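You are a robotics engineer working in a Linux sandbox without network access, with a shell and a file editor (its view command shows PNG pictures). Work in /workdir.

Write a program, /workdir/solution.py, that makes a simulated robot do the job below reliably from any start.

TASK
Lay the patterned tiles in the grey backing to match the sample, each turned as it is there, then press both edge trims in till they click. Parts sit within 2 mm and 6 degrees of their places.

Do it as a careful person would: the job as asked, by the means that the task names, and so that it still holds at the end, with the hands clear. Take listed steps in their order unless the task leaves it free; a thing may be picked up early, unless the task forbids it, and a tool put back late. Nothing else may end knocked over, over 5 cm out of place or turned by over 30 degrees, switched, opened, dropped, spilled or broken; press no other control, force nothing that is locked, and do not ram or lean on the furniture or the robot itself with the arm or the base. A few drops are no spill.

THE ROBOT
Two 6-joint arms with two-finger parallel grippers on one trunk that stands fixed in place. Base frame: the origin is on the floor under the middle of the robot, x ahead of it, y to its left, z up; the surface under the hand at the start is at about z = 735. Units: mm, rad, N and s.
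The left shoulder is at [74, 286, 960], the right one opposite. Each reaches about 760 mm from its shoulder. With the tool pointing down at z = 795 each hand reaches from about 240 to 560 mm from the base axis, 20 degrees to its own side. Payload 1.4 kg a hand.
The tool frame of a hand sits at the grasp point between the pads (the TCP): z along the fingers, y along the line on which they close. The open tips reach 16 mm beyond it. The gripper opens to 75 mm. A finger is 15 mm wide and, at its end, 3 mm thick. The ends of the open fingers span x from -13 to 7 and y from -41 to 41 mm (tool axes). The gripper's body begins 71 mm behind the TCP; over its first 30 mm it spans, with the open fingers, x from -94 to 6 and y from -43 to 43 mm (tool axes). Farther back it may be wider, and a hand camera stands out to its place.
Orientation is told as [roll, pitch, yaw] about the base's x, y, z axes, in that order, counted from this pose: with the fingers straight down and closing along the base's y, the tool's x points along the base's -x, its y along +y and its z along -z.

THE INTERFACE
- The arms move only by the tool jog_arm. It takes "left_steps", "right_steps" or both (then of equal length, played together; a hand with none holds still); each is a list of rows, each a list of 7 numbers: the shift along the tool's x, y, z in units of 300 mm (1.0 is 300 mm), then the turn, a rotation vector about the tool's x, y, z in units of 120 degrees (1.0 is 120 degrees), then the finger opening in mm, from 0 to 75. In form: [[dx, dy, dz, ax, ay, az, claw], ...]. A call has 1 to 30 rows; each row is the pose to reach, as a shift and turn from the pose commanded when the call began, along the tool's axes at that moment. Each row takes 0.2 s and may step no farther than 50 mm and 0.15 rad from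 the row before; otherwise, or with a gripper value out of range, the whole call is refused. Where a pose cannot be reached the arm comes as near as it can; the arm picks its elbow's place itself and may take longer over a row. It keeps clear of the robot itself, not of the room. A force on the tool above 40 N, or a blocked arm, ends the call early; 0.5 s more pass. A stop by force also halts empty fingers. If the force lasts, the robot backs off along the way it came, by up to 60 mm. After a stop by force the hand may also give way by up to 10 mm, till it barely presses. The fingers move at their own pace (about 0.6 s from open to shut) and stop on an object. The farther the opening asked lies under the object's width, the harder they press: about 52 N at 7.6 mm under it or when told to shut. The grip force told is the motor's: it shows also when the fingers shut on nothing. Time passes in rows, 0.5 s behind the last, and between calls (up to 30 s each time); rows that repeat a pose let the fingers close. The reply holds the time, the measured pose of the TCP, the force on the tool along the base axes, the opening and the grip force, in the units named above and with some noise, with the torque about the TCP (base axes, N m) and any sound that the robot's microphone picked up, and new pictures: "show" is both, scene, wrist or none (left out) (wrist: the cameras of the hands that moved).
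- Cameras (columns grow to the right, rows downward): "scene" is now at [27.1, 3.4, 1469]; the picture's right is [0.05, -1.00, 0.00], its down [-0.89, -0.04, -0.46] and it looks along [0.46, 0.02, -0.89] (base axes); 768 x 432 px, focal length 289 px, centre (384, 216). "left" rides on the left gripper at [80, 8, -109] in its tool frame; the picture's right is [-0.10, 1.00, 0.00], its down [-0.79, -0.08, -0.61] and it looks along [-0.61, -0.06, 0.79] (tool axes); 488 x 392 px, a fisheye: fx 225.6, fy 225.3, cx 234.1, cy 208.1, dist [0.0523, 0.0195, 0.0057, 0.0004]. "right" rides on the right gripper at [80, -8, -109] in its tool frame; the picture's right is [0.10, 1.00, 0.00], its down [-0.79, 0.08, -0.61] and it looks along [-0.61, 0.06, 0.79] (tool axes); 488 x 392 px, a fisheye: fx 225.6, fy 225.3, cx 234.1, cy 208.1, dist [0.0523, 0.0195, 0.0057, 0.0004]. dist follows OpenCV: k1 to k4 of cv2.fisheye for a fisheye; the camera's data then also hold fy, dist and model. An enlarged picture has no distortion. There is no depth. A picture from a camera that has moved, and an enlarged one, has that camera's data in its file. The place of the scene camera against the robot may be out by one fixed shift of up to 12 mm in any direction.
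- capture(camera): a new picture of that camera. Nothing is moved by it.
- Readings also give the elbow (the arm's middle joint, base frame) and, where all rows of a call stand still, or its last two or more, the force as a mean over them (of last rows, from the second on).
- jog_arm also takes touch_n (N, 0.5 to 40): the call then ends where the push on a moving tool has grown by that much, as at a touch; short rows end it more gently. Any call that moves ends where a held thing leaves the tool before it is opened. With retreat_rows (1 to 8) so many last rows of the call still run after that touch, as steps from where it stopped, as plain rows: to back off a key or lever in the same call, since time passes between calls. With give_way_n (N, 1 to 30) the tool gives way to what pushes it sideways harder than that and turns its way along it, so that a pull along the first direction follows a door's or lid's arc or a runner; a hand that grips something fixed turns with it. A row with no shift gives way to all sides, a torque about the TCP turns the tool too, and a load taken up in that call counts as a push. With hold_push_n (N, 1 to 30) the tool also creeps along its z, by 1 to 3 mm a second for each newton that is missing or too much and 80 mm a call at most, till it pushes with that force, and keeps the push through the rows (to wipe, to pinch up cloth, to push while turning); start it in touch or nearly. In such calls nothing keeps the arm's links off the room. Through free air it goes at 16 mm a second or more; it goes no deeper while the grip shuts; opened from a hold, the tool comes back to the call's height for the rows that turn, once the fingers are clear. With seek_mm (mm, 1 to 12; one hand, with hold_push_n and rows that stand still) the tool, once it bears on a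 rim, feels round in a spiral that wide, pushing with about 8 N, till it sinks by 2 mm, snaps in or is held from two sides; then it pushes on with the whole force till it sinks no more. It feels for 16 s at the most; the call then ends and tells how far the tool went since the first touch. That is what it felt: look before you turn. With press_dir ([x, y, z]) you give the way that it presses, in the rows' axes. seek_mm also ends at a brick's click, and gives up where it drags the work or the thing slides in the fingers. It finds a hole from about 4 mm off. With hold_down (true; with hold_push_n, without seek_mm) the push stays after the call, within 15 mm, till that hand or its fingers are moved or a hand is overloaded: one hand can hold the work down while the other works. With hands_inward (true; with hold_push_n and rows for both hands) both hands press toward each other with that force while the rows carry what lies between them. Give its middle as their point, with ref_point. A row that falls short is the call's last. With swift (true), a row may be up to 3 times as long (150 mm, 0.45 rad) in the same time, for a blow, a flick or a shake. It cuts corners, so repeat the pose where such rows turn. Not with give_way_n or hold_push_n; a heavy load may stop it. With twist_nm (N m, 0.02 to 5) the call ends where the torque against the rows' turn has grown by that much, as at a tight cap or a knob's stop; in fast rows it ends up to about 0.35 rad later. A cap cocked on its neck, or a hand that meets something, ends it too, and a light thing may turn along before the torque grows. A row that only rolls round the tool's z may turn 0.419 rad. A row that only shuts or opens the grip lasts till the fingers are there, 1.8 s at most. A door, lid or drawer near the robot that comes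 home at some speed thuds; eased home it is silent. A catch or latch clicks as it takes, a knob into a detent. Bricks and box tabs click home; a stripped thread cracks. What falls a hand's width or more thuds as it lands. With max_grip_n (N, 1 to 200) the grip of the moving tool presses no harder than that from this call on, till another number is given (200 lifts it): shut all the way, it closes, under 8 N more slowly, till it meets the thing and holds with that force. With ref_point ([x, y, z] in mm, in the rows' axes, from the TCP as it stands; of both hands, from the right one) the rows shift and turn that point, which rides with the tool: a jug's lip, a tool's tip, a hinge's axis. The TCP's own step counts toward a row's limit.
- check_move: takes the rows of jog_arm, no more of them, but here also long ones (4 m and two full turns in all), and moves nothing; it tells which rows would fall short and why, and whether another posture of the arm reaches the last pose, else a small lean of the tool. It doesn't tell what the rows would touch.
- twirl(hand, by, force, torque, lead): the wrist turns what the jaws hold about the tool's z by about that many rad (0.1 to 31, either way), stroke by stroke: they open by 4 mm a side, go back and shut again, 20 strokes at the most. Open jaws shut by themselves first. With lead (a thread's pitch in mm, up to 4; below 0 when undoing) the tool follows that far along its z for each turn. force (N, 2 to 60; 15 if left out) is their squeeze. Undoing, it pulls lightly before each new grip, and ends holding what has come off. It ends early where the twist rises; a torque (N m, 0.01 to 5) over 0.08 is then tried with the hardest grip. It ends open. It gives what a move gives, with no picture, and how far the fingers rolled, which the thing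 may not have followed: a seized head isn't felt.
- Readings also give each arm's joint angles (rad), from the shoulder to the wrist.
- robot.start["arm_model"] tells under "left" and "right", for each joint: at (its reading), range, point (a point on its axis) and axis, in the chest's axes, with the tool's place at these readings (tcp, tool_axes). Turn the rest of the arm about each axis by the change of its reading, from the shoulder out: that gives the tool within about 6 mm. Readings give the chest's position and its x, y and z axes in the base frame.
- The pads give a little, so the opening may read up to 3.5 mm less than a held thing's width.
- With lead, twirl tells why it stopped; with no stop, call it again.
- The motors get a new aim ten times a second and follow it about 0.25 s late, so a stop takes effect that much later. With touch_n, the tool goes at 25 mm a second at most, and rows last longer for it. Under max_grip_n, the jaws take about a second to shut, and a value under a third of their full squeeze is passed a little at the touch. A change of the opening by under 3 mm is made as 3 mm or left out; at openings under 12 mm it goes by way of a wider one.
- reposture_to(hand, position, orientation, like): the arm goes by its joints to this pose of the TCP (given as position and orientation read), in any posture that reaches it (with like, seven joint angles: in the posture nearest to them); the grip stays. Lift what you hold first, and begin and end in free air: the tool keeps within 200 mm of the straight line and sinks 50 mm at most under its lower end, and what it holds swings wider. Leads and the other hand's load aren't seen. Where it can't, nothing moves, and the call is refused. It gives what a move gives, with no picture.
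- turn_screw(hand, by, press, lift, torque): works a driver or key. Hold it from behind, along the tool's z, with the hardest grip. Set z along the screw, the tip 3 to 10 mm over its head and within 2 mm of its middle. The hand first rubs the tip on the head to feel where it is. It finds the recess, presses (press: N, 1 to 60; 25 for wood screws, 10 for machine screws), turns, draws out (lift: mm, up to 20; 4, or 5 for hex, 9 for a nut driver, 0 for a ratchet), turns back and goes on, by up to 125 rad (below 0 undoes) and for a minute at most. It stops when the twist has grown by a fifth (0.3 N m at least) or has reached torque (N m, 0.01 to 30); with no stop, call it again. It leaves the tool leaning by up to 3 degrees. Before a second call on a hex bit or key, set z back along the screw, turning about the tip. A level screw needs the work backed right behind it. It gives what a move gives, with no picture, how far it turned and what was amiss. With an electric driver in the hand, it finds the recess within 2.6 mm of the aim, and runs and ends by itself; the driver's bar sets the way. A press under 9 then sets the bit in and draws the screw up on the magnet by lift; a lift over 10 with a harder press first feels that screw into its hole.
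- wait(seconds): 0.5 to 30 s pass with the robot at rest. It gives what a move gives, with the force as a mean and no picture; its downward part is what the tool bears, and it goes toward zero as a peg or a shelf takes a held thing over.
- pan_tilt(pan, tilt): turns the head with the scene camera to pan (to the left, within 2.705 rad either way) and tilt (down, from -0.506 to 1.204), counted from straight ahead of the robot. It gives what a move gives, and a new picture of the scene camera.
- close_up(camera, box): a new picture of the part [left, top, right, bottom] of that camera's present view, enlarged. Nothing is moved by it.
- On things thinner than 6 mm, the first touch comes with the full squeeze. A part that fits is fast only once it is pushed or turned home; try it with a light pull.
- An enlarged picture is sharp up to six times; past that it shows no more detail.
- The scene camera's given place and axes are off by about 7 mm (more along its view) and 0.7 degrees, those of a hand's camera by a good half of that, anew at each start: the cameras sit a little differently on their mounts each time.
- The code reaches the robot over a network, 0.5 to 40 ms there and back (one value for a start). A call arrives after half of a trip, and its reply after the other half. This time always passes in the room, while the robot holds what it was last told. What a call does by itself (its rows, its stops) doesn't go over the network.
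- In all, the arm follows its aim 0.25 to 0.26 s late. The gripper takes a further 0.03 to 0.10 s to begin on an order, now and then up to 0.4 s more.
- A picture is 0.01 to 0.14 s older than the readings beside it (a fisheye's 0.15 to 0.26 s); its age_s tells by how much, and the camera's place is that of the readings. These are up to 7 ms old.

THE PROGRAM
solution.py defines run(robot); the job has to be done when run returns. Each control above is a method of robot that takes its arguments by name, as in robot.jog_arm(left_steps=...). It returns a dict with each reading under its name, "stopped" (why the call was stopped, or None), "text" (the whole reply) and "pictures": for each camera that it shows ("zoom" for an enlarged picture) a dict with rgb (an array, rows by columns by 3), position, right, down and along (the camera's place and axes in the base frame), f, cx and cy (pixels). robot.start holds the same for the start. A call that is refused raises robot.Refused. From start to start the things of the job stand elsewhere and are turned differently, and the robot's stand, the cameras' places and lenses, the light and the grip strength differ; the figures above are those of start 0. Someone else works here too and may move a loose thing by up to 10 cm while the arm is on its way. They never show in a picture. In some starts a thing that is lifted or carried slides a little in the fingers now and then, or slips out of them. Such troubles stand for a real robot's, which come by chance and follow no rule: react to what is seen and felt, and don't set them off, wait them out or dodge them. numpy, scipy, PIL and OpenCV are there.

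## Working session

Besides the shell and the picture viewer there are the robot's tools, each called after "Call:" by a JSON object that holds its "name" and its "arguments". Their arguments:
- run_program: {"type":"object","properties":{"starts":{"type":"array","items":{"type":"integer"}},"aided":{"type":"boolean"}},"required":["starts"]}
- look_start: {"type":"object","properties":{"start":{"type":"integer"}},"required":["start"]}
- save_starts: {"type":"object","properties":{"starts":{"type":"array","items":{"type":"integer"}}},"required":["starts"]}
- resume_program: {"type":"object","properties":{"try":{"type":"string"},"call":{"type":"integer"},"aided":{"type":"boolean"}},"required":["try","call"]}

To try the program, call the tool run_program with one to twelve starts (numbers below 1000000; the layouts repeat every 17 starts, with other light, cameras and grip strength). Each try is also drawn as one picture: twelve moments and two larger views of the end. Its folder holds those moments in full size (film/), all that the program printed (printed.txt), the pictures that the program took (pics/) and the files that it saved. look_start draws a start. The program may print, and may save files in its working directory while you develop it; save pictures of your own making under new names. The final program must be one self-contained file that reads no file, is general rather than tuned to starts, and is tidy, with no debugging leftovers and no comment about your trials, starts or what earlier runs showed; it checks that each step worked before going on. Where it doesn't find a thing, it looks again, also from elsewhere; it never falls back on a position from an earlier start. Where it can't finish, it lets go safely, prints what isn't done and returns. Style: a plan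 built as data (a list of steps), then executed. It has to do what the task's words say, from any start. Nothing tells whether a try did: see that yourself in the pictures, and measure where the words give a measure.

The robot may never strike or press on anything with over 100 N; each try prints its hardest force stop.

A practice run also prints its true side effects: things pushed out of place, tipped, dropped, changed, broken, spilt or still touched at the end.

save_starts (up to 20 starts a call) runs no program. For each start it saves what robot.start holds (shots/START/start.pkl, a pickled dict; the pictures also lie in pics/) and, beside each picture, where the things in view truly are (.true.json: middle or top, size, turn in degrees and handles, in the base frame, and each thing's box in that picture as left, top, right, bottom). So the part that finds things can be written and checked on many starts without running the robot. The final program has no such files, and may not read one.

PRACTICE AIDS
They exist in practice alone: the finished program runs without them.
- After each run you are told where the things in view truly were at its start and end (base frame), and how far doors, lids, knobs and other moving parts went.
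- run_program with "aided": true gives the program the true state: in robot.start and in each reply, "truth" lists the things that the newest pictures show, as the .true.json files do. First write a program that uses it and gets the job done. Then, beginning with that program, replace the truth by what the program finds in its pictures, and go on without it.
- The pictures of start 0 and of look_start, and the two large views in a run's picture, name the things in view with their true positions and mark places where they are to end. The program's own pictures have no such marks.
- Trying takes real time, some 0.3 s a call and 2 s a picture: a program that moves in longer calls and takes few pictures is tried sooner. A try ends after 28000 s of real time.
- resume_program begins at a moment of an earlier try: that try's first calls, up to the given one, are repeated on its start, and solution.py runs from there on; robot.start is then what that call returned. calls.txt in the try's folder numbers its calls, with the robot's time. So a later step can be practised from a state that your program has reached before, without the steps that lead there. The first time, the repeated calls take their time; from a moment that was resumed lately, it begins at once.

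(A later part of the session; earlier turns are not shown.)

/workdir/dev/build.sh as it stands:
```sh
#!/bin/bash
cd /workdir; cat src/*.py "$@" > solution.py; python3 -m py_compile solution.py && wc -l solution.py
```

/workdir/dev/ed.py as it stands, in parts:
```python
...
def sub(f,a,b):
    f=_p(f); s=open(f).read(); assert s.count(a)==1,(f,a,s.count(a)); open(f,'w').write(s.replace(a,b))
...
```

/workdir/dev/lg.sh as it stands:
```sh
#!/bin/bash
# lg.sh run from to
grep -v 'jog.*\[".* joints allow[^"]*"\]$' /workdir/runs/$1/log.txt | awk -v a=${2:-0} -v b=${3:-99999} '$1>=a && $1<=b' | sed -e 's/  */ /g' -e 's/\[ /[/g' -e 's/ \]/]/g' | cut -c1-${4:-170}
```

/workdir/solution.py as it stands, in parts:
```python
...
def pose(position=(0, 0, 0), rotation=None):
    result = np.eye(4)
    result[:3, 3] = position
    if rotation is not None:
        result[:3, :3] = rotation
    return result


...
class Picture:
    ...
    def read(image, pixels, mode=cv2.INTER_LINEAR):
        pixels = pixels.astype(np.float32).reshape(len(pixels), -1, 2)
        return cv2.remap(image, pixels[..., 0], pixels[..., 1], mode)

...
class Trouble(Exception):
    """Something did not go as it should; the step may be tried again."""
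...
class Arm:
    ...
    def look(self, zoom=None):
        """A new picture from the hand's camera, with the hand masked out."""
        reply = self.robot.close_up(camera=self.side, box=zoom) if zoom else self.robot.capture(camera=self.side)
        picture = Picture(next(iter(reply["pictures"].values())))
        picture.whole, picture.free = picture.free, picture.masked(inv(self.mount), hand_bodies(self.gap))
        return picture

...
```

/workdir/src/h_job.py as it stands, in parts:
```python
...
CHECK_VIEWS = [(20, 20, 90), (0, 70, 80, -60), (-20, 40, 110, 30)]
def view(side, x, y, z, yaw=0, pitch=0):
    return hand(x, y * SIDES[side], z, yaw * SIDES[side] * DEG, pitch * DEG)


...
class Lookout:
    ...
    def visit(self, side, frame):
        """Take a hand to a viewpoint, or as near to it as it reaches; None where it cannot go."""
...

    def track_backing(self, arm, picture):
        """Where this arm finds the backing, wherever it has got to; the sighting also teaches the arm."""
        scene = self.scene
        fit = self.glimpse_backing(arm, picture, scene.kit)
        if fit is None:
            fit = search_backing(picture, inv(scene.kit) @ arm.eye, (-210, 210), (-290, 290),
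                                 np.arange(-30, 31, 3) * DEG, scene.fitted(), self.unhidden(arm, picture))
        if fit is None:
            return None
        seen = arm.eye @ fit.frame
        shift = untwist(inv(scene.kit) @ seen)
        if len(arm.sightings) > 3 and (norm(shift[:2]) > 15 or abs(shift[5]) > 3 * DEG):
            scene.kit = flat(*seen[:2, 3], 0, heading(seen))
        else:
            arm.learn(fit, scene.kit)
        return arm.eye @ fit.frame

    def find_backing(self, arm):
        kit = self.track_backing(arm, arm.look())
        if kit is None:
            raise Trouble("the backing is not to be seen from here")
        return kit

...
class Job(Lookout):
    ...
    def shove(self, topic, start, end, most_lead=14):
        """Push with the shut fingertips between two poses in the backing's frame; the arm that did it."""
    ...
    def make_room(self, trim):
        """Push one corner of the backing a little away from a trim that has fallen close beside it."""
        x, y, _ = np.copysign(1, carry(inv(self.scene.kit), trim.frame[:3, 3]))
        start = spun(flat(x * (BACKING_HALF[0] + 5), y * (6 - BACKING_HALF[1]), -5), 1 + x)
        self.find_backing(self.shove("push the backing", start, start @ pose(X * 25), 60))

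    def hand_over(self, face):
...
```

Call:
{"name": "run_program", "arguments": {"starts": [156,160,171,173,175,176,178,180], "aided": true}}

```text
start 156: the program ran to its end; ended at 908 s after 682 calls; force stops 0; side effects: none; picture: runs/040_start156/film.png
truly, at the start (base frame, mm): yellow patterned tile middle [485.0, -100.0, 759.0], turned 87.0 degrees; blue patterned tile middle [395.0, 350.0, 759.0], turned -93.0 degrees; green patterned tile middle [440.0, 440.0, 759.0], turned 177.0 degrees; blue patterned tile middle [440.0, -190.0, 759.0], turned -177.0 degrees; yellow patterned tile middle [485.0, 350.0, 759.0], turned -90.0 degrees; blue patterned tile middle [395.0, -100.0, 759.0], turned 3.0 degrees; yellow patterned tile middle [530.0, -190.0, 759.0], turned -93.0 degrees; green patterned tile middle [575.0, -100.0, 759.0], turned -180.0 degrees; yellow patterned tile middle [575.0, 350.0, 759.0], turned 93.0 degrees; blue patterned tile middle [530.0, 440.0, 759.0], turned 90.0 degrees; aluminium edge trim middle [595.0, 125.0, 757.0], turned -90.0 degrees; aluminium edge trim middle [659.0, 100.0, 757.0], turned -89.0 degrees; grey tile backing middle [465.0, 125.0, 758.0], turned -90.0 degrees; orange work t-shirt middle [460.0, -504.0, 776.0], its own corners (two of the hem, then the upper outer ends) [[324.0, -460.0, 737.0], [460.0, -486.0, 736.0], [374.0, -581.0, 738.0], [390.0, -425.0, 736.0]], the middle of its top edge [599.0, -513.0, 744.0], 13% lying open; tiling kit board middle [565.0, 125.0, 745.0], turned -90.0 degrees
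truly, at the end (base frame, mm): yellow patterned tile middle [438.0, 71.0, 769.0], turned 90.0 degrees; blue patterned tile middle [438.0, 233.0, 769.0], turned 90.0 degrees; green patterned tile middle [438.0, 125.0, 769.0], turned 90.0 degrees; blue patterned tile middle [438.0, 17.0, 769.0], turned -180.0 degrees; yellow patterned tile middle [492.0, 233.0, 769.0], turned 0.0 degrees; blue patterned tile middle [492.0, 71.0, 769.0], turned 0.0 degrees; yellow patterned tile middle [492.0, 17.0, 769.0], turned -89.0 degrees; green patterned tile middle [492.0, 125.0, 769.0], turned -90.0 degrees; yellow patterned tile middle [438.0, 179.0, 769.0], turned 180.0 degrees; blue patterned tile middle [492.0, 179.0, 769.0], turned -90.0 degrees; aluminium edge trim middle [401.0, 125.0, 769.0], turned -90.0 degrees; aluminium edge trim middle [529.0, 125.0, 769.0], turned -90.0 degrees; orange work t-shirt middle [460.0, -504.0, 776.0], its own corners (two of the hem, then the upper outer ends) [[324.0, -460.0, 737.0], [460.0, -486.0, 736.0], [374.0, -581.0, 738.0], [390.0, -425.0, 736.0]], the middle of its top edge [599.0, -513.0, 744.0], 13% lying open; grey tile backing middle [465.0, 125.0, 758.0], turned -90.0 degrees
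296 lay the tile in row 1, column 4: the fingers do not get round the yellow tile
455 press the near trim into its slot: the trim is not standing
587 press the far trim into its slot: the trim is not standing
682 The tiles are laid and both trims have clicked home.

start 160: the program ran to its end; ended at 1063 s after 728 calls; force stops 0; side effects: none; picture: runs/040_start160/film.png
truly, at the start (base frame, mm): yellow patterned tile middle [435.0, -250.0, 759.0], turned 87.0 degrees; blue patterned tile middle [345.0, 200.0, 759.0], turned -93.0 degrees; green patterned tile middle [390.0, 290.0, 759.0], turned 177.0 degrees; blue patterned tile middle [390.0, -340.0, 759.0], turned -177.0 degrees; yellow patterned tile middle [435.0, 200.0, 759.0], turned -90.0 degrees; blue patterned tile middle [345.0, -250.0, 759.0], turned 3.0 degrees; yellow patterned tile middle [480.0, -340.0, 759.0], turned -93.0 degrees; green patterned tile middle [525.0, -250.0, 759.0], turned -180.0 degrees; yellow patterned tile middle [525.0, 200.0, 759.0], turned 93.0 degrees; blue patterned tile middle [480.0, 290.0, 759.0], turned 90.0 degrees; aluminium edge trim middle [545.0, -25.0, 757.0], turned -90.0 degrees; aluminium edge trim middle [590.0, -25.0, 757.0], turned -90.0 degrees; grey tile backing middle [415.0, -25.0, 758.0], turned -90.0 degrees; tiling kit board middle [515.0, -25.0, 745.0], turned -90.0 degrees
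truly, at the end (base frame, mm): yellow patterned tile middle [433.0, -130.0, 769.0], turned -83.0 degrees; blue patterned tile middle [355.0, 78.0, 769.0], turned 97.0 degrees; green patterned tile middle [368.0, -30.0, 769.0], turned 97.0 degrees; blue patterned tile middle [380.0, -137.0, 769.0], turned -173.0 degrees; yellow patterned tile middle [362.0, 24.0, 769.0], turned -173.0 degrees; blue patterned tile middle [427.0, -76.0, 769.0], turned 7.0 degrees; yellow patterned tile middle [374.0, -83.0, 769.0], turned 97.0 degrees; green patterned tile middle [421.0, -23.0, 769.0], turned -84.0 degrees; yellow patterned tile middle [409.0, 84.0, 769.0], turned 7.0 degrees; blue patterned tile middle [414.0, 30.0, 769.0], turned -84.0 degrees; aluminium edge trim middle [331.0, -34.0, 769.0], turned -83.0 degrees; aluminium edge trim middle [458.0, -19.0, 769.0], turned -83.0 degrees; orange work t-shirt middle [410.0, -654.0, 776.0], its own corners (two of the hem, then the upper outer ends) [[274.0, -610.0, 737.0], [410.0, -636.0, 736.0], [324.0, -731.0, 738.0], [340.0, -575.0, 736.0]], the middle of its top edge [549.0, -663.0, 744.0], 13% lying open
353 press the near trim into its slot: the left arm does not reach that far
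388 press the near trim into its slot: the trim is not standing
550 press the far trim into its slot: the backing is not to be seen from here
588 press the far trim into its slot: the trim is not standing
615 press the far trim into its slot: the backing is not to be seen from here
620 press the far trim into its slot: the backing is not to be seen from here
728 The tiles are laid and both trims have clicked home.

start 171: the program ran to its end; ended at 836 s after 594 calls; force stops 0; side effects: none; picture: runs/040_start171/film.png
truly, at the start (base frame, mm): yellow patterned tile middle [385.0, -150.0, 759.0], turned 87.0 degrees; blue patterned tile middle [295.0, 300.0, 759.0], turned -93.0 degrees; green patterned tile middle [340.0, 390.0, 759.0], turned 177.0 degrees; blue patterned tile middle [340.0, -240.0, 759.0], turned -177.0 degrees; yellow patterned tile middle [385.0, 300.0, 759.0], turned -90.0 degrees; blue patterned tile middle [295.0, -150.0, 759.0], turned 3.0 degrees; yellow patterned tile middle [430.0, -240.0, 759.0], turned -93.0 degrees; green patterned tile middle [475.0, -150.0, 759.0], turned 180.0 degrees; yellow patterned tile middle [475.0, 300.0, 759.0], turned 93.0 degrees; blue patterned tile middle [430.0, 390.0, 759.0], turned 90.0 degrees; aluminium edge trim middle [223.0, -37.0, 757.0], turned -94.0 degrees; aluminium edge trim middle [554.0, -101.0, 757.0], turned 79.0 degrees; grey tile backing middle [365.0, 75.0, 758.0], turned -90.0 degrees; tiling kit board middle [465.0, 75.0, 745.0], turned -90.0 degrees; finished border sample middle [660.0, 75.0, 830.0], turned -90.0 degrees; orange work t-shirt middle [360.0, -554.0, 776.0], its own corners (two of the hem, then the upper outer ends) [[224.0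, -510.0, 737.0], [360.0, -536.0, 736.0], [274.0, -631.0, 738.0], [290.0, -475.0, 736.0]], the middle of its top edge [499.0, -563.0, 744.0], 13% lying open
truly, at the end (base frame, mm): yellow patterned tile middle [338.0, 21.0, 769.0], turned 90.0 degrees; blue patterned tile middle [338.0, 183.0, 769.0], turned 90.0 degrees; green patterned tile middle [392.0, 75.0, 769.0], turned -90.0 degrees; blue patterned tile middle [338.0, -33.0, 769.0], turned -180.0 degrees; yellow patterned tile middle [338.0, 129.0, 769.0], turned -180.0 degrees; blue patterned tile middle [393.0, 20.0, 769.0], turned 0.0 degrees; yellow patterned tile middle [392.0, -33.0, 769.0], turned -90.0 degrees; green patterned tile middle [338.0, 75.0, 769.0], turned 90.0 degrees; yellow patterned tile middle [392.0, 183.0, 769.0], turned 0.0 degrees; blue patterned tile middle [392.0, 129.0, 769.0], turned -90.0 degrees; aluminium edge trim middle [301.0, 75.0, 769.0], turned -90.0 degrees; aluminium edge trim middle [429.0, 75.0, 769.0], turned 90.0 degrees; orange work t-shirt middle [360.0, -554.0, 776.0], its own corners (two of the hem, then the upper outer ends) [[224.0, -510.0, 737.0], [360.0, -536.0, 736.0], [274.0, -631.0, 738.0], [290.0, -475.0, 736.0]], the middle of its top edge [499.0, -563.0, 744.0], 13% lying open
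431 press the far trim into its slot: the trim is not standing
456 press the far trim into its slot: the other hand does not get hold of the trim
471 press the far trim into its slot: the other hand does not get hold of the trim
594 The tiles are laid and both trims have clicked home.

start 173: the program ran to its end; ended at 1012 s after 719 calls; force stops 0; side effects: none; picture: runs/040_start173/film.png
truly, at the start (base frame, mm): yellow patterned tile middle [485.0, -100.0, 759.0], turned 87.0 degrees; blue patterned tile middle [395.0, 350.0, 759.0], turned -93.0 degrees; green patterned tile middle [440.0, 440.0, 759.0], turned 177.0 degrees; blue patterned tile middle [440.0, -190.0, 759.0], turned -177.0 degrees; yellow patterned tile middle [485.0, 350.0, 759.0], turned -90.0 degrees; blue patterned tile middle [395.0, -100.0, 759.0], turned 3.0 degrees; yellow patterned tile middle [530.0, -190.0, 759.0], turned -93.0 degrees; green patterned tile middle [575.0, -100.0, 759.0], turned -180.0 degrees; yellow patterned tile middle [575.0, 350.0, 759.0], turned 93.0 degrees; blue patterned tile middle [530.0, 440.0, 759.0], turned 90.0 degrees; aluminium edge trim middle [595.0, 125.0, 757.0], turned -90.0 degrees; aluminium edge trim middle [659.0, 100.0, 757.0], turned -89.0 degrees; grey tile backing middle [465.0, 125.0, 758.0], turned -90.0 degrees; orange work t-shirt middle [460.0, -504.0, 776.0], its own corners (two of the hem, then the upper outer ends) [[324.0, -460.0, 737.0], [460.0, -486.0, 736.0], [374.0, -581.0, 738.0], [390.0, -425.0, 736.0]], the middle of its top edge [599.0, -513.0, 744.0], 13% lying open; tiling kit board middle [565.0, 125.0, 745.0], turned -90.0 degrees
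truly, at the end (base frame, mm): yellow patterned tile middle [439.0, 71.0, 769.0], turned 90.0 degrees; blue patterned tile middle [492.0, 179.0, 769.0], turned -90.0 degrees; green patterned tile middle [438.0, 125.0, 769.0], turned 90.0 degrees; blue patterned tile middle [438.0, 17.0, 769.0], turned 180.0 degrees; yellow patterned tile middle [492.0, 233.0, 769.0], turned 0.0 degrees; blue patterned tile middle [492.0, 71.0, 769.0], turned 0.0 degrees; yellow patterned tile middle [492.0, 17.0, 769.0], turned -90.0 degrees; green patterned tile middle [492.0, 126.0, 769.0], turned -90.0 degrees; yellow patterned tile middle [439.0, 179.0, 769.0], turned 180.0 degrees; blue patterned tile middle [438.0, 234.0, 769.0], turned 90.0 degrees; aluminium edge trim middle [401.0, 125.0, 769.0], turned -90.0 degrees; aluminium edge trim middle [529.0, 125.0, 769.0], turned -90.0 degrees; orange work t-shirt middle [460.0, -504.0, 776.0], its own corners (two of the hem, then the upper outer ends) [[324.0, -460.0, 737.0], [460.0, -486.0, 736.0], [374.0, -581.0, 738.0], [390.0, -425.0, 736.0]], the middle of its top edge [599.0, -513.0, 744.0], 13% lying open; grey tile backing middle [465.0, 125.0, 758.0], turned -90.0 degrees
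403 press the near trim into its slot: the trim is not standing
427 press the near trim into its slot: the other hand does not get hold of the trim
441 press the near trim into its slot: the other hand does not get hold of the trim
597 press the far trim into its slot: the trim is not standing
628 press the far trim into its slot: the trim is not standing
719 The tiles are laid and both trims have clicked home.

start 175: the program ran to its end; ended at 939 s after 662 calls; force stops 0; side effects: none; picture: runs/040_start175/film.png
truly, at the start (base frame, mm): yellow patterned tile middle [485.0, -200.0, 759.0], turned 87.0 degrees; blue patterned tile middle [395.0, 250.0, 759.0], turned -93.0 degrees; green patterned tile middle [440.0, 340.0, 759.0], turned 177.0 degrees; blue patterned tile middle [440.0, -290.0, 759.0], turned -177.0 degrees; yellow patterned tile middle [485.0, 250.0, 759.0], turned -90.0 degrees; blue patterned tile middle [395.0, -200.0, 759.0], turned 3.0 degrees; yellow patterned tile middle [530.0, -290.0, 759.0], turned -93.0 degrees; green patterned tile middle [575.0, -200.0, 759.0], turned -180.0 degrees; yellow patterned tile middle [575.0, 250.0, 759.0], turned 93.0 degrees; blue patterned tile middle [530.0, 340.0, 759.0], turned 90.0 degrees; aluminium edge trim middle [595.0, 25.0, 757.0], turned -90.0 degrees; aluminium edge trim middle [640.0, 25.0, 757.0], turned -90.0 degrees; grey tile backing middle [465.0, 25.0, 758.0], turned -90.0 degrees; tiling kit board middle [565.0, 25.0, 745.0], turned -90.0 degrees; orange work t-shirt middle [460.0, -604.0, 776.0], its own corners (two of the hem, then the upper outer ends) [[324.0, -560.0, 737.0], [460.0, -586.0, 736.0], [374.0, -681.0, 738.0], [390.0, -525.0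, 736.0]], the middle of its top edge [599.0, -613.0, 744.0], 13% lying open
truly, at the end (base frame, mm): yellow patterned tile middle [492.0, -83.0, 769.0], turned -90.0 degrees; blue patterned tile middle [439.0, 133.0, 769.0], turned 90.0 degrees; green patterned tile middle [438.0, 24.0, 769.0], turned 90.0 degrees; blue patterned tile middle [492.0, -29.0, 769.0], turned 0.0 degrees; yellow patterned tile middle [438.0, 79.0, 769.0], turned 180.0 degrees; blue patterned tile middle [438.0, -83.0, 769.0], turned -180.0 degrees; yellow patterned tile middle [439.0, -29.0, 769.0], turned 90.0 degrees; green patterned tile middle [492.0, 25.0, 769.0], turned -90.0 degrees; yellow patterned tile middle [492.0, 133.0, 769.0], turned 0.0 degrees; blue patterned tile middle [492.0, 78.0, 769.0], turned -90.0 degrees; aluminium edge trim middle [401.0, 25.0, 769.0], turned -90.0 degrees; aluminium edge trim middle [529.0, 25.0, 769.0], turned -90.0 degrees; orange work t-shirt middle [460.0, -604.0, 776.0], its own corners (two of the hem, then the upper outer ends) [[324.0, -560.0, 737.0], [460.0, -586.0, 736.0], [374.0, -681.0, 738.0], [390.0, -525.0, 736.0]], the middle of its top edge [599.0, -613.0, 744.0], 13% lying open
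385 press the near trim into its slot: the left arm does not reach that far
438 press the near trim into its slot: the trim is not standing
464 press the near trim into its slot: the other hand does not get hold of the trim
478 press the near trim into its slot: the other hand does not get hold of the trim
662 The tiles are laid and both trims have clicked home.

start 176: the program ran to its end; ended at 955 s after 673 calls; force stops 0; side effects: none; picture: runs/040_start176/film.png
truly, at the start (base frame, mm): yellow patterned tile middle [485.0, -100.0, 759.0], turned 87.0 degrees; blue patterned tile middle [395.0, 350.0, 759.0], turned -93.0 degrees; green patterned tile middle [440.0, 440.0, 759.0], turned 177.0 degrees; blue patterned tile middle [440.0, -190.0, 759.0], turned -177.0 degrees; yellow patterned tile middle [485.0, 350.0, 759.0], turned -90.0 degrees; blue patterned tile middle [395.0, -100.0, 759.0], turned 3.0 degrees; yellow patterned tile middle [530.0, -190.0, 759.0], turned -93.0 degrees; green patterned tile middle [575.0, -100.0, 759.0], turned -180.0 degrees; yellow patterned tile middle [575.0, 350.0, 759.0], turned 93.0 degrees; blue patterned tile middle [530.0, 440.0, 759.0], turned 90.0 degrees; aluminium edge trim middle [595.0, 125.0, 757.0], turned -90.0 degrees; aluminium edge trim middle [640.0, 125.0, 757.0], turned -90.0 degrees; grey tile backing middle [465.0, 125.0, 758.0], turned -90.0 degrees; tiling kit board middle [565.0, 125.0, 745.0], turned -90.0 degrees; orange work t-shirt middle [460.0, -504.0, 776.0], its own corners (two of the hem, then the upper outer ends) [[324.0, -460.0, 737.0], [460.0, -486.0, 736.0], [374.0, -581.0, 738.0], [390.0, -425.0, 736.0]], the middle of its top edge [599.0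, -513.0, 744.0], 13% lying open
truly, at the end (base frame, mm): yellow patterned tile middle [431.0, 69.0, 769.0], turned 93.0 degrees; blue patterned tile middle [422.0, 230.0, 769.0], turned 93.0 degrees; green patterned tile middle [482.0, 125.0, 769.0], turned -87.0 degrees; blue patterned tile middle [435.0, 15.0, 769.0], turned -177.0 degrees; yellow patterned tile middle [476.0, 233.0, 769.0], turned 3.0 degrees; blue patterned tile middle [485.0, 72.0, 769.0], turned 3.0 degrees; yellow patterned tile middle [488.0, 18.0, 769.0], turned -86.0 degrees; green patterned tile middle [428.0, 122.0, 769.0], turned 93.0 degrees; yellow patterned tile middle [425.0, 177.0, 769.0], turned -177.0 degrees; blue patterned tile middle [479.0, 179.0, 769.0], turned -87.0 degrees; aluminium edge trim middle [391.0, 120.0, 769.0], turned -87.0 degrees; aluminium edge trim middle [519.0, 128.0, 769.0], turned -87.0 degrees; orange work t-shirt middle [460.0, -504.0, 776.0], its own corners (two of the hem, then the upper outer ends) [[324.0, -460.0, 737.0], [460.0, -486.0, 736.0], [374.0, -581.0, 738.0], [390.0, -425.0, 736.0]], the middle of its top edge [599.0, -513.0, 744.0], 13% lying open; grey tile backing middle [455.0, 124.0, 758.0], turned -87.0 degrees
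466 press the far trim into its slot: the backing is not to be seen from here
510 press the far trim into its slot: the trim is not standing
538 press the far trim into its slot: the other hand does not get hold of the trim
553 press the far trim into its slot: the other hand does not get hold of the trim
673 The tiles are laid and both trims have clicked home.

start 178: the program ran to its end; ended at 1356 s after 928 calls; force stops 0; side effects: none; picture: runs/040_start178/film.png
truly, at the start (base frame, mm): yellow patterned tile middle [385.0, -200.0, 759.0], turned 87.0 degrees; blue patterned tile middle [295.0, 250.0, 759.0], turned -93.0 degrees; green patterned tile middle [340.0, 340.0, 759.0], turned 177.0 degrees; blue patterned tile middle [340.0, -290.0, 759.0], turned -177.0 degrees; yellow patterned tile middle [385.0, 250.0, 759.0], turned -90.0 degrees; blue patterned tile middle [295.0, -200.0, 759.0], turned 3.0 degrees; yellow patterned tile middle [430.0, -290.0, 759.0], turned -93.0 degrees; green patterned tile middle [475.0, -200.0, 759.0], turned -180.0 degrees; yellow patterned tile middle [475.0, 250.0, 759.0], turned 93.0 degrees; blue patterned tile middle [430.0, 340.0, 759.0], turned 90.0 degrees; aluminium edge trim middle [495.0, 25.0, 757.0], turned -90.0 degrees; aluminium edge trim middle [540.0, 25.0, 757.0], turned -90.0 degrees; grey tile backing middle [365.0, 25.0, 758.0], turned -90.0 degrees; tiling kit board middle [465.0, 25.0, 745.0], turned -90.0 degrees; finished border sample middle [660.0, 25.0, 830.0], turned -90.0 degrees
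truly, at the end (base frame, mm): yellow patterned tile middle [323.0, -35.0, 769.0], turned 97.0 degrees; blue patterned tile middle [303.0, 126.0, 769.0], turned 97.0 degrees; green patterned tile middle [370.0, 25.0, 769.0], turned -83.0 degrees; blue patterned tile middle [330.0, -88.0, 769.0], turned -172.0 degrees; yellow patterned tile middle [310.0, 72.0, 769.0], turned -173.0 degrees; blue patterned tile middle [376.0, -28.0, 769.0], turned 7.0 degrees; yellow patterned tile middle [384.0, -81.0, 769.0], turned -82.0 degrees; green patterned tile middle [316.0, 18.0, 769.0], turned 97.0 degrees; yellow patterned tile middle [356.0, 132.0, 769.0], turned 7.0 degrees; blue patterned tile middle [362.0, 79.0, 769.0], turned -83.0 degrees; aluminium edge trim middle [279.0, 14.0, 769.0], turned -83.0 degrees; aluminium edge trim middle [406.0, 30.0, 769.0], turned -83.0 degrees; orange work t-shirt middle [360.0, -604.0, 776.0], its own corners (two of the hem, then the upper outer ends) [[224.0, -560.0, 737.0], [360.0, -586.0, 736.0], [274.0, -681.0, 738.0], [290.0, -525.0, 736.0]], the middle of its top edge [499.0, -613.0, 744.0], 13% lying open
530 press the near trim into its slot: something holds the left hand back
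563 press the near trim into its slot: the trim is not standing
592 press the near trim into its slot: the other hand does not get hold of the trim
608 press the near trim into its slot: the other hand does not get hold of the trim
641 press the near trim into its slot: the robot is in the way of its left arm
741 press the far trim into its slot: the trim is not where it was
758 press the far trim into its slot: the trim is not standing
783 press the far trim into its slot: the other hand does not get hold of the trim
798 press the far trim into its slot: the other hand does not get hold of the trim
822 press the far trim into its slot: something holds the right hand back
928 The tiles are laid and both trims have clicked home.

start 180: the program ran to its end; ended at 1110 s after 744 calls; force stops 0; side effects: none; picture: runs/040_start180/film.png
truly, at the start (base frame, mm): yellow patterned tile middle [335.0, -100.0, 759.0], turned 87.0 degrees; blue patterned tile middle [245.0, 350.0, 759.0], turned -93.0 degrees; green patterned tile middle [290.0, 440.0, 759.0], turned 177.0 degrees; blue patterned tile middle [290.0, -190.0, 759.0], turned -177.0 degrees; yellow patterned tile middle [335.0, 350.0, 759.0], turned -90.0 degrees; blue patterned tile middle [245.0, -100.0, 759.0], turned 3.0 degrees; yellow patterned tile middle [380.0, -190.0, 759.0], turned -93.0 degrees; green patterned tile middle [425.0, -100.0, 759.0], turned -180.0 degrees; yellow patterned tile middle [425.0, 350.0, 759.0], turned 93.0 degrees; blue patterned tile middle [380.0, 440.0, 759.0], turned 90.0 degrees; aluminium edge trim middle [445.0, 125.0, 757.0], turned -90.0 degrees; aluminium edge trim middle [490.0, 125.0, 757.0], turned -90.0 degrees; grey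 tile backing middle [315.0, 125.0, 758.0], turned -90.0 degrees; tiling kit board middle [415.0, 125.0, 745.0], turned -90.0 degrees; finished border sample middle [610.0, 125.0, 830.0], turned -90.0 degrees; orange work t-shirt middle [310.0, -504.0, 776.0], its own corners (two of the hem, then the upper outer ends) [[174.0, -460.0, 737.0], [310.0, -486.0, 736.0], [224.0, -581.0, 738.0], [240.0, -425.0, 736.0]], the middle of its top edge [449.0, -513.0, 744.0], 13% lying open
truly, at the end (base frame, mm): yellow patterned tile middle [265.0, 76.0, 769.0], turned 84.0 degrees; blue patterned tile middle [281.0, 237.0, 769.0], turned 84.0 degrees; green patterned tile middle [324.0, 124.0, 769.0], turned -96.0 degrees; blue patterned tile middle [260.0, 21.0, 769.0], turned 174.0 degrees; yellow patterned tile middle [276.0, 183.0, 769.0], turned 174.0 degrees; blue patterned tile middle [329.0, 177.0, 769.0], turned -96.0 degrees; yellow patterned tile middle [313.0, 17.0, 769.0], turned -96.0 degrees; green patterned tile middle [271.0, 129.0, 769.0], turned 84.0 degrees; yellow patterned tile middle [335.0, 231.0, 769.0], turned -6.0 degrees; blue patterned tile middle [318.0, 70.0, 769.0], turned -6.0 degrees; aluminium edge trim middle [233.0, 133.0, 769.0], turned -96.0 degrees; aluminium edge trim middle [361.0, 120.0, 769.0], turned -96.0 degrees; orange work t-shirt middle [310.0, -504.0, 776.0], its own corners (two of the hem, then the upper outer ends) [[174.0, -460.0, 737.0], [310.0, -486.0, 736.0], [224.0, -581.0, 738.0], [240.0, -425.0, 736.0]], the middle of its top edge [449.0, -513.0, 744.0], 13% lying open; grey tile backing middle [297.0, 126.0, 758.0], turned -96.0 degrees; tiling kit board middle [415.0, 125.0, 745.0], turned -90.0 degrees
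399 press the near trim into its slot: the backing is not to be seen from here
447 press the near trim into its slot: the other hand does not get hold of the trim
458 press the near trim into its slot: the backing is not to be seen from here
465 press the near trim into its slot: the left arm stopped in row 9 (left hand): the arm was blocked; the command
476 press the near trim into its slot: something holds the left hand back
652 press the far trim into its slot: the trim is not standing
744 The tiles are laid and both trims have clicked home.
```

```bash
cd /workdir; dev/build.sh; cp solution.py dev/solution_041.py; rm -rf /tmp/src_041; cp -r src /tmp/src_041; dev/lg.sh 040_start160 520 625 140 | grep -v "jog\|    trim 0" | head -75; echo; dev/lg.sh 040_start180 380 480 150 | grep -v "jog.*\[\]\|    trim 0" | head -75
```

```text
2158 solution.py
 521 742 TRUTH blue patterned tile [385. 83. 769.] 90.0 0
 521 742 TRUTH yellow patterned tile [439. 83. 769.] 0.0 0
 527 751 NUDGED
 528 751 kit 1.00 n242 [0.2 0.1 -0.5 -0.1 -0. 0.7] 
 528 751 made room [0. 0. 0. 0. 0. 0.]
 530 754 reach push the backing left [86.8 149. -5. 180.] lean 10
 531 754 kit 1.00 n271 [0.2 -0.8 -0.4 -0.1 -0. 0.7] 
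 534 757 kit 0.99 n252 [0.2 -0.2 0. -0. -0. 0.] 
 539 761 kit 1.00 n252 [0.1 0.2 0.3 -0. 0. 0.] 
 541 768 TRUTH blue patterned tile [439. 29. 769.] -89.0 0
 542 770 TRUTH green patterned tile [385. -26. 769.] 91.0 0
 542 770 TRUTH yellow patterned tile [384. 28. 769.] -179.0 0
 542 770 TRUTH green patterned tile [439. -24. 769.] -89.0 0
 542 770 TRUTH aluminium edge trim [348. -26. 769.] -89.0 0
 542 770 TRUTH grey tile backing [412. -25. 758.] -89.0 0
 543 771 TRUTH yellow patterned tile [439. -132. 769.] -88.0 0
 543 771 TRUTH blue patterned tile [379. 82. 769.] 92.0 0
 543 771 TRUTH green patterned tile [382. -26. 769.] 92.0 0
 543 771 TRUTH yellow patterned tile [381. 28. 769.] -178.0 0
 543 771 TRUTH blue patterned tile [438. -78. 769.] 2.0 0
 543 771 TRUTH yellow patterned tile [384. -80. 769.] 92.0 0
 543 771 TRUTH green patterned tile [436. -24. 769.] -88.0 0
 543 771 TRUTH yellow patterned tile [433. 84. 769.] 2.0 0
 543 771 TRUTH blue patterned tile [434. 30. 769.] -88.0 0
 543 771 TRUTH aluminium edge trim [345. -27. 769.] -88.0 0
 543 771 TRUTH grey tile backing [409. -25. 758.] -88.0 0
 544 772 TRUTH blue patterned tile [376. 82. 769.] 93.0 0
 544 772 TRUTH blue patterned tile [385. -134. 769.] -177.0 0
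 544 772 TRUTH yellow patterned tile [378. 28. 769.] -177.0 0
 544 772 TRUTH yellow patterned tile [430. 84. 769.] 3.0 0
 546 777 NUDGED
 547 777 kit 0.40 n87 [7.4 -4.1 6.7 0.8 -0.1 2.7] NO
 547 777 made room [0. 0. 0. 0. 0. 0.]
 549 781 reach push the backing left [86.8 149. -5. 180.] lean 10
 550 781 kit 0.35 n64 [6.1 -8.2 9.7 0.2 0.1 2.6] NO
 550 781 !! press the far trim into its slot: the backing is not to be seen from here
 550 781 recover
 555 795 reach push the backing left [86.8 149. -5. 180.] lean 10
 556 795 kit 0.99 n214 [-5.9 1.2 0.2 -0.1 -0.7 2.9] 
 559 799 kit 0.99 n145 [-0. 0.7 0.1 0.2 0.1 0.] 
 561 800 kit 0.99 n144 [0.1 0.9 -1.5 0.1 0.1 0.] 
 567 811 TRUTH green patterned tile [433. -23. 769.] -87.0 0
 567 811 TRUTH blue patterned tile [431. 30. 769.] -87.0 0
 567 811 TRUTH aluminium edge trim [342. -28. 769.] -87.0 0
 567 811 TRUTH grey tile backing [406. -25. 758.] -87.0 0
 568 812 TRUTH blue patterned tile [373. 81. 769.] 93.0 0
 568 812 TRUTH green patterned tile [379. -26. 769.] 93.0 0
 568 812 TRUTH yellow patterned tile [427. 84. 769.] 3.0 0
 569 814 TRUTH yellow patterned tile [374. 27. 769.] -176.0 0
 569 814 TRUTH blue patterned tile [434. -77. 769.] 4.0 0
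 569 814 TRUTH yellow patterned tile [381. -81. 769.] 94.0 0
 569 814 TRUTH blue patterned tile [428. 30. 769.] -86.0 0
 574 824 NUDGED
 575 824 kit 0.99 n163 [-8. 2.9 -0.3 0.2 -0.6 4.] 
 575 824 made room [-8. 2.9 0. 0. 0. 4.]
 575 824 take trim stray [92. -1. 3.] left head -0 lean [0. 19.6] off 59
 578 827 kit 0.99 n486 [-2.8 -3.7 -0.2 -0.1 -0.1 -0.6] 
 578 827 spot [92.1 -1.1 3. -0.1] [96. 7.4 3. 0.4]
 578 827 trim 0.74 [3.9 8.5 0. 0. 0. 0.5]
 583 833 kit 1.00 n397 [-1.7 -3.9 0.9 -0.3 -0.6 -0.6] 
 583 833 spot [96. 7.4 3. 0.4] [96. 7.4 3. 0.4]
 583 833 trim 0.74 [0. 0. 0. 0. 0. 0.]
 587 837 close
 588 838 !! press the far trim into its slot: the trim is not standing
 588 838 recover
 592 846 reach push the backing left [86.8 149. -5. 180.] lean 0
 593 846 kit 1.00 n165 [-0.8 0.2 -0.6 0.2 -0.5 -0.1] 
 597 850 kit 1.00 n133 [-0.7 -0.9 0.3 -0. 0. -0.1] 
 605 857 kit 1.00 n127 [0.2 -0.4 0.1 -0. -0.1 -0.] 
 610 867 TRUTH yellow patterned tile [436. -130. 769.] -86.0 0
 610 867 TRUTH blue patterned tile [367. 80. 769.] 94.0 0
 610 867 TRUTH green patterned tile [375. -27. 769.] 94.0 0
 610 867 TRUTH yellow patterned tile [371. 26. 769.] -176.0 0
 610 867 TRUTH green patterned tile [429. -23. 769.] -86.0 0
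 610 867 TRUTH yellow patterned tile [420. 84. 769.] 4.0 0

 380 503 kit 0.98 n259 [-2.9 -2. 1.1 0.2 0. -1.5] 
 382 505 kit 0.98 n232 [-0.2 -0.3 -0.1 -0.1 -0. -0.1] 
 389 512 kit 0.97 n227 [0.3 0. -0.1 -0.1 0.1 0.1] 
 392 520 TRUTH yellow patterned tile [277. 72. 769.] 87.0 0
 392 520 TRUTH blue patterned tile [285. 233. 769.] 87.0 0
 392 520 TRUTH green patterned tile [334. 123. 769.] -93.0 0
 392 520 TRUTH blue patterned tile [275. 17. 769.] 177.0 0
 392 520 TRUTH yellow patterned tile [282. 179. 769.] 177.0 0
 392 520 TRUTH blue patterned tile [336. 177. 769.] -93.0 0
 392 520 TRUTH yellow patterned tile [329. 15. 769.] -93.0 0
 392 520 TRUTH green patterned tile [280. 125. 769.] 87.0 0
 392 520 TRUTH blue patterned tile [331. 69. 769.] -3.0 0
 392 520 TRUTH grey tile backing [307. 124. 758.] -93.0 0
 394 522 TRUTH yellow patterned tile [326. 15. 769.] -93.0 0
 395 523 TRUTH blue patterned tile [272. 17. 769.] 177.0 0
 397 526 TRUTH grey tile backing [304. 124. 758.] -94.0 0
 398 528 NUDGED
 399 528 kit 0.28 n75 [-1.6 -2.1 -2.5 -1.1 -4.4 -0.4] NO
 399 528 !! press the near trim into its slot: the backing is not to be seen from here
 399 528 recover
 405 548 reach push the backing right [86.8 -149. -5. 180.] lean 0
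 406 548 kit 0.38 n85 [2.8 -1.3 8.5 5.6 -2.4 -4.3] NO
 408 551 kit 0.99 n175 [0. 0.5 0.1 0.1 -0. -0.1] 
 414 556 kit 1.00 n167 [0.8 -0.8 0.2 0. 0. -0.2] 
 420 567 TRUTH yellow patterned tile [265. 76. 769.] 84.0 0
 420 567 TRUTH blue patterned tile [281. 236. 769.] 84.0 0
 420 567 TRUTH green patterned tile [324. 124. 769.] -96.0 0
 420 567 TRUTH blue patterned tile [260. 21. 769.] 174.0 0
 420 567 TRUTH yellow patterned tile [276. 182. 769.] 174.0 0
 420 567 TRUTH blue patterned tile [330. 177. 769.] -96.0 0
 420 567 TRUTH yellow patterned tile [313. 16. 769.] -96.0 0
 420 567 TRUTH green patterned tile [271. 129. 769.] 84.0 0
 420 567 TRUTH yellow patterned tile [335. 230. 769.] -6.0 0
 420 567 TRUTH blue patterned tile [319. 70. 769.] -6.0 0
 420 567 TRUTH grey tile backing [297. 126. 758.] -96.0 0
 423 571 NUDGED
 424 571 kit 0.97 n179 [-5.3 0.5 -0.9 -0.4 0.1 -2.6] 
 424 571 made room [-10.2 -2.7 0. 0. 0. -3.5]
 424 571 take trim stray [98. 13. 3.] left head 0 lean [-0. 9.9] off 58
 428 585 kit 0.99 n491 [-7. 4.1 0. -0. -0.4 -2.5] 
 428 585 spot [97.5 12.9 3. 0.] [108.5 1.9 3. 2.5]
 428 585 trim 0.84 [11. -11. 0. 0. 0. 2.5]
 430 588 kit 0.98 n434 [-7. 3.8 -0.3 0.1 -0.2 -2.4] 
 430 588 spot [108.5 1.9 3. 2.5] [109.2 -1.1 3. 2.5]
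 430 588 trim 0.84 [0.5 -3. 0. 0. 0. 0.]
 432 590 close
 434 594 held gap 4.9 F [-0.3 0. -1.9]
 434 594 FAULT skew
 434 594 hand over 1 tongue
 434 594 meeting [-10.2 -2.7 65. -13.2 -43.7 -31.8] [0. 68.9 -4.6 -20. 0.]
 437 602 kit 0.99 n485 [-5.1 4.2 -0.6 0.5 -0.4 -2.3] 
 439 608 kit 0.91 n422 [-8.7 3.8 -1.7 -0.1 0.2 -2.3] 
 441 611 kit 0.21 n90 [-3.9 5. -2.5 -0.2 -0.3 0.9] NO
 444 616 grip right 0 0.0 F [0.7 0.6 0.7]
 445 618 grip right 45 45.2 F [-1.3 -1.3 -0.3]
 447 626 !! press the near trim into its slot: the other hand does not get hold of the trim
 447 626 recover
 449 628 hand over 1 tongue
 449 628 meeting [-13.2 -52.6 65. -16.1 -53.4 -30.9] [0. 73.9 -7. 0. 0.]
 451 633 kit 0.98 n411 [-5.2 1.7 -1. 0.4 -0.2 -2.4] 
 453 639 kit 0.28 n88 [1.8 -11.5 11.1 -4.5 3. -0.9] NO
 455 642 kit 0.28 n78 [3.3 -8.2 7.1 -4.4 2.8 -1.] NO
 456 644 grip right 45 44.8 F [2.2 0.5 0.6]
 458 653 !! press the near trim into its slot: the backing is not to be seen from here
 458 653 recover
 463 662 kit 0.98 n576 [-8.4 5.5 -1.8 0.4 0.4 -1.9] 
 465 668 jog left F [-0.7 -0.1 -0.1] gap 4.9 ['stops so far: 1', 'stopped in row 9 (left hand): the arm was blocked; the commanded pose is now the mea
 465 668 !! press the near trim into its slot: the left arm stopped in row 9 (left hand): the arm was blocked; the commanded pose is now the measured 
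 465 668 recover
 466 669 jog left F [-0.2 -1.2 -0.8] gap 4.9 ['stops so far: 1']
 467 670 jog left F [-0.5 -0.4 -1.8] gap 4.9 ['stops so far: 1']
 468 672 jog left F [1.1 0.5 1.2] gap 4.9 ['stops so far: 1']
 469 672 kit 0.99 n521 [-7.9 2.8 -0.8 0.1 0.2 -2.3] 
 470 673 jog left F [0.9 -0.1 3.1] gap 4.9 ['stops so far: 1']
 471 674 jog left F [1.9 -1.2 2.2] gap 4.9 ['stops so far: 1']
```

```bash
cd /workdir; cat > /tmp/e28.py <<'EOF'
exec(open('dev/ed.py').read())
sub('h_job.py','''    def track_backing(self, arm, picture):
        """Where this arm finds the backing, wherever it has got to; the sighting also teaches the arm."""''','''    def track_backing(self, arm, picture, pushed=False):
        """Where this arm finds the backing, wherever it has got to; unless it has moved, that teaches the arm."""''')
sub('h_job.py','''        if len(arm.sightings) > 3 and (norm''','''        if pushed or len(arm.sightings) > 3 and (norm''')
sub('h_job.py','''        self.find_backing(self.shove("push the backing", start, start @ pose(X * 25), 60))
''','''        side = self.shove("push the backing", start, start @ pose(X * 25), 60).side
        for place in CHECK_VIEWS:
            arm = self.visit(side, self.scene.kit @ view(side, *place))
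            if arm and self.track_backing(arm, arm.look(), pushed=True) is not None:
                return
        raise Trouble("the backing is not to be seen after the push")
''')
EOF
python3 /tmp/e28.py; dev/build.sh; awk 'length>120' solution.py; dev/lg.sh 040_start178 500 565 150 | grep -v "TRUTH.*patterned\|TRUTH alu.*769\|jog.*\[\]\|    trim 0" | head -40;  dev/lg.sh 040_start178 625 645 190 | grep -v "TRUTH.*patterned\|jog.*\[\]\|    trim 0" | head; dev/lg.sh 040_start178 805 825 190 | grep -v "TRUTH.*patterned\|jog.*\[\]\|    trim 0" | head -20; dev/lg.sh 040_start175 375 395 190 | head -20
```

```text
2163 solution.py
 500 631 TRUTH grey tile backing [357. 25. 758.] -87.0 0
 506 642 NUDGED
 507 642 kit 1.00 n191 [-6.8 2.2 -0.6 0.1 -0.2 2.8] 
 507 642 made room [0. 0. 0. 0. 0. 0.]
 510 654 reach push the backing left [86.8 149. -5. 180.] lean 10
 511 654 kit 0.22 n59 [0.3 -4.2 4.2 -0.5 -3.5 -0.4] NO
 516 660 kit 0.90 n245 [0.2 0.1 0.1 0. -0. -0.] 
 520 663 kit 0.92 n244 [0.2 0.3 0. -0. 0. 0.1] 
 527 676 TRUTH grey tile backing [354. 24. 758.] -87.0 0
 530 680 !! press the near trim into its slot: something holds the left hand back
 530 680 recover
 534 689 reach push the backing left [86.8 149. -5. 180.] lean 10
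 535 689 kit 0.29 n87 [8.9 -4.1 2.4 2.4 -4.7 2.2] NO
 537 692 kit 0.93 n290 [-0. -0.8 0.2 0. -0. -0.1] 
 543 697 kit 0.92 n283 [-0.8 -0.4 0.2 -0. 0.1 -0.1] 
 547 706 TRUTH grey tile backing [351. 24. 758.] -85.0 0
 549 709 TRUTH grey tile backing [343. 22. 758.] -83.0 0
 551 713 NUDGED
 552 713 kit 0.30 n89 [3.9 -5.1 6. 0.6 0.1 3.1] NO
 552 713 made room [-19.9 -3.2 0. 0. 0. 7.5]
 552 713 take trim stray [94. -2. 3.] right head -180 lean [-2. -0.] off 44
 556 729 kit 0.94 n451 [-1.9 0.2 -0. -0.3 -0.4 -0.1] 
 556 729 spot [93.6 -2.4 3. -179.9] [95.6 -2.4 3. -179.9]
 556 729 trim 0.65 [-2. 0. 0. 0. 0. 0.]
 560 733 kit 0.87 n424 [-1.8 0.2 0.4 -0. -0.2 -0.3] 
 560 733 spot [95.6 -2.4 3. -179.9] [95.6 -0.9 3. -179.9]
 560 733 trim 0.65 [0. -1.5 0. 0. 0. 0.]
 562 736 close
 563 737 !! press the near trim into its slot: the trim is not standing
 563 737 recover
 628 864 kit 0.94 n395 [-1.8 1.2 1. 0.1 -0.1 -0.1] 
 628 864 spot [-57. -10.1 19. -172.8] [-55.5 -9.9 19. -171.3]
 628 864 trim 0.65 [-1.5 -0. 0. 0. 0. 1.5]
 630 867 kit 0.94 n365 [-1.3 1.4 0.9 0.1 -0. -0.1] 
 630 867 spot [-55.5 -9.9 19. -171.3] [-55.5 -9.9 19. -171.3]
 630 867 trim 0.65 [0. -0. 0. 0. 0. 0.]
 632 869 close
 634 873 held gap 19.9 F [0.8 0.3 -0.6]
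 634 873 hand over 1 flanks
 634 873 meeting [-56.4 -108.9 65. 47.6 -9.5 151.] [0. 72.3 -5.5 0. 0.]
 809 1142 kit 0.97 n393 [-0.1 0.1 -0.6 0.1 -0.2 -0.1] 
 810 1143 levelled [0. 57.6 -0.5 -20.4 -0.1] depth 3.0
 811 1145 TRUTH aluminium edge trim [306. 18. 778.] -85.0 90
 811 1145 let go
 812 1147 take trim stray lying [-53. -12. 19.] right head -173 lean [-0. -0.] off 64
 816 1159 kit 0.96 n298 [-0.8 1.1 0.8 -0. 0.1 0.1] 
 816 1159 spot [-53. -12.4 19. -172.8] [-55. -12.7 19. -173.8]
 816 1159 trim 0.64 [2. 0. 0. 0. 0. -1.]
 819 1163 kit 0.96 n291 [-0.7 1.1 0.8 0. 0. -0.1] 
 819 1163 spot [-55. -12.7 19. -173.8] [-55.5 -12.7 19. -172.8]
 819 1163 trim 0.64 [0.5 0. 0. 0. 0. 1.]
 822 1167 !! press the far trim into its slot: something holds the right hand back
 822 1167 recover
 825 1171 take trim stray lying [-56. -13. 19.] left head 7 lean [-0. -0.] off 64
 375 492 kit 0.87 n360 [0.5 1. 0.4 -0.1 -0. 0.1] 
 375 492 miss [-0.1 -0.2 -0.2 0.2 0.1 -0.2] xy 0.27
 376 493 TRUTH yellow patterned tile [492. 133. 769.] 0.0 0
 376 493 let go
 379 496 kit 0.92 n590 [0.8 -0.1 -0.3 -0.1 -0. -0.] 
 380 496 tile 1.00 y0 0.91 [0.5 0.1 0.6 -0.2 0.1 0.] F [0.2 0.2 -1.]
 380 496 miss [0.5 0.1 0.6 -0.2 0.1 0.] xy 0.53
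 380 496 STEP check the tiles
 383 503 kit 0.99 n727 [-1.8 -1.9 0.6 -0. 0. -0.2] 
 383 503 miss [-0.6 0.2 -0. -0. -0. 0.5] xy 0.80
 383 503 miss [0.2 0. 0.1 -0.1 0. -0.2] xy 0.26
 383 503 miss [-0.2 0.3 0.1 -0. 0. 0.1] xy 0.31
 383 503 miss [-0.1 -0.1 0.1 -0. 0.1 -0.1] xy 0.15
 383 503 miss [-0.2 0.1 0.1 -0. 0. -0.5] xy 0.47
 383 503 miss [0.3 0.2 0. 0. 0. -0.3] xy 0.39
 383 503 miss [-0.2 -0. 0. -0. 0. 0.4] xy 0.37
 383 503 miss [-0. 0.5 0. 0. -0. -0.1] xy 0.54
 383 503 miss [-0.4 -0.4 0. 0. 0. -0.1] xy 0.47
 383 503 miss [-0. 0.1 0.1 0. -0. 0.] xy 0.15
 383 503 STEP press the near trim into its slot
```

```bash
cd /workdir; dev/lg.sh 040_start175 384 412 170 | grep -v "jog.*\[\]" | head -14; dev/lg.sh 040_start175 383 383 170 | tail -2; dev/lg.sh 040_start160 350 360 170 | grep -v "miss\|jog.*\[\]"|head; grep -h "does not reach" runs/03[4-9]*/log.txt runs/040*/log.txt | cut -c13-110 | sort | uniq -c | sort -rn | head
```

```text
 385 508 kit 0.99 n352 [2.7 1. 0.6 -0.4 -0.4 0.2] 
 385 508 trim 0.67 [-0.5 -28.3 -0. -0. 0. -1.3]
 385 508 !! press the near trim into its slot: the left arm does not reach that far
 385 508 recover
 388 511 take trim [130. 1. 3.] left head -0 lean [-13. 19.6] off 39
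 390 513 kit 0.93 n359 [0.9 -1.9 0. -0.2 -0.1 -0.2] 
 390 513 trim 0.68 [0.2 -0.1 0. 0. 0. 0.1]
 392 516 kit 0.96 n344 [1.1 -1.4 0.4 -0.2 -0.6 -0.3] 
 392 516 trim 0.72 [-0.4 -0.1 0. 0. 0. 0.1]
 393 518 TRUTH leaflet [819. 25. 530.] -90.0 0
 396 521 close
 398 524 held gap 9.9 F [-0.2 0. -1.]
 400 530 FAULT trim [62.6 1.2 41.2 0.7 -19.7 -0.1]
 402 532 !! press the near trim into its slot: forced drop
 383 503 STEP press the near trim into its slot
 383 503 take trim [130. 29. 3.] left head 1 lean [-13.9 9.7] off 58
 351 460 kit 0.99 n741 [-1.6 -1.4 0.5 -0. 0.1 -0.1] 
 351 460 STEP press the near trim into its slot
 351 460 take trim [128. 78. 3.] left head -0 lean [-3.9 10.] off 58
 353 465 kit 1.00 n241 [2.3 2.9 0.7 -0.3 -0.4 0.2] 
 353 465 trim 0.99 [1.4 -77.1 -0. -0. 0. 0.2]
 353 465 !! press the near trim into its slot: the left arm does not reach that far
 353 465 recover
 356 468 take trim [129. 1. 3.] right head 180 lean [-1.9 -19.6] off 39
 360 482 kit 0.98 n487 [0.8 -0.2 -0.6 -0.2 -0.4 0.1] 
 360 482 trim 1.00 [-0.5 1.7 0. 0. 0. 0.]
      2 ! press the near trim into its slot: the left arm does not reach that far
      1 ! lay the tile in row 1, column 3: the right arm does not reach that far
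```

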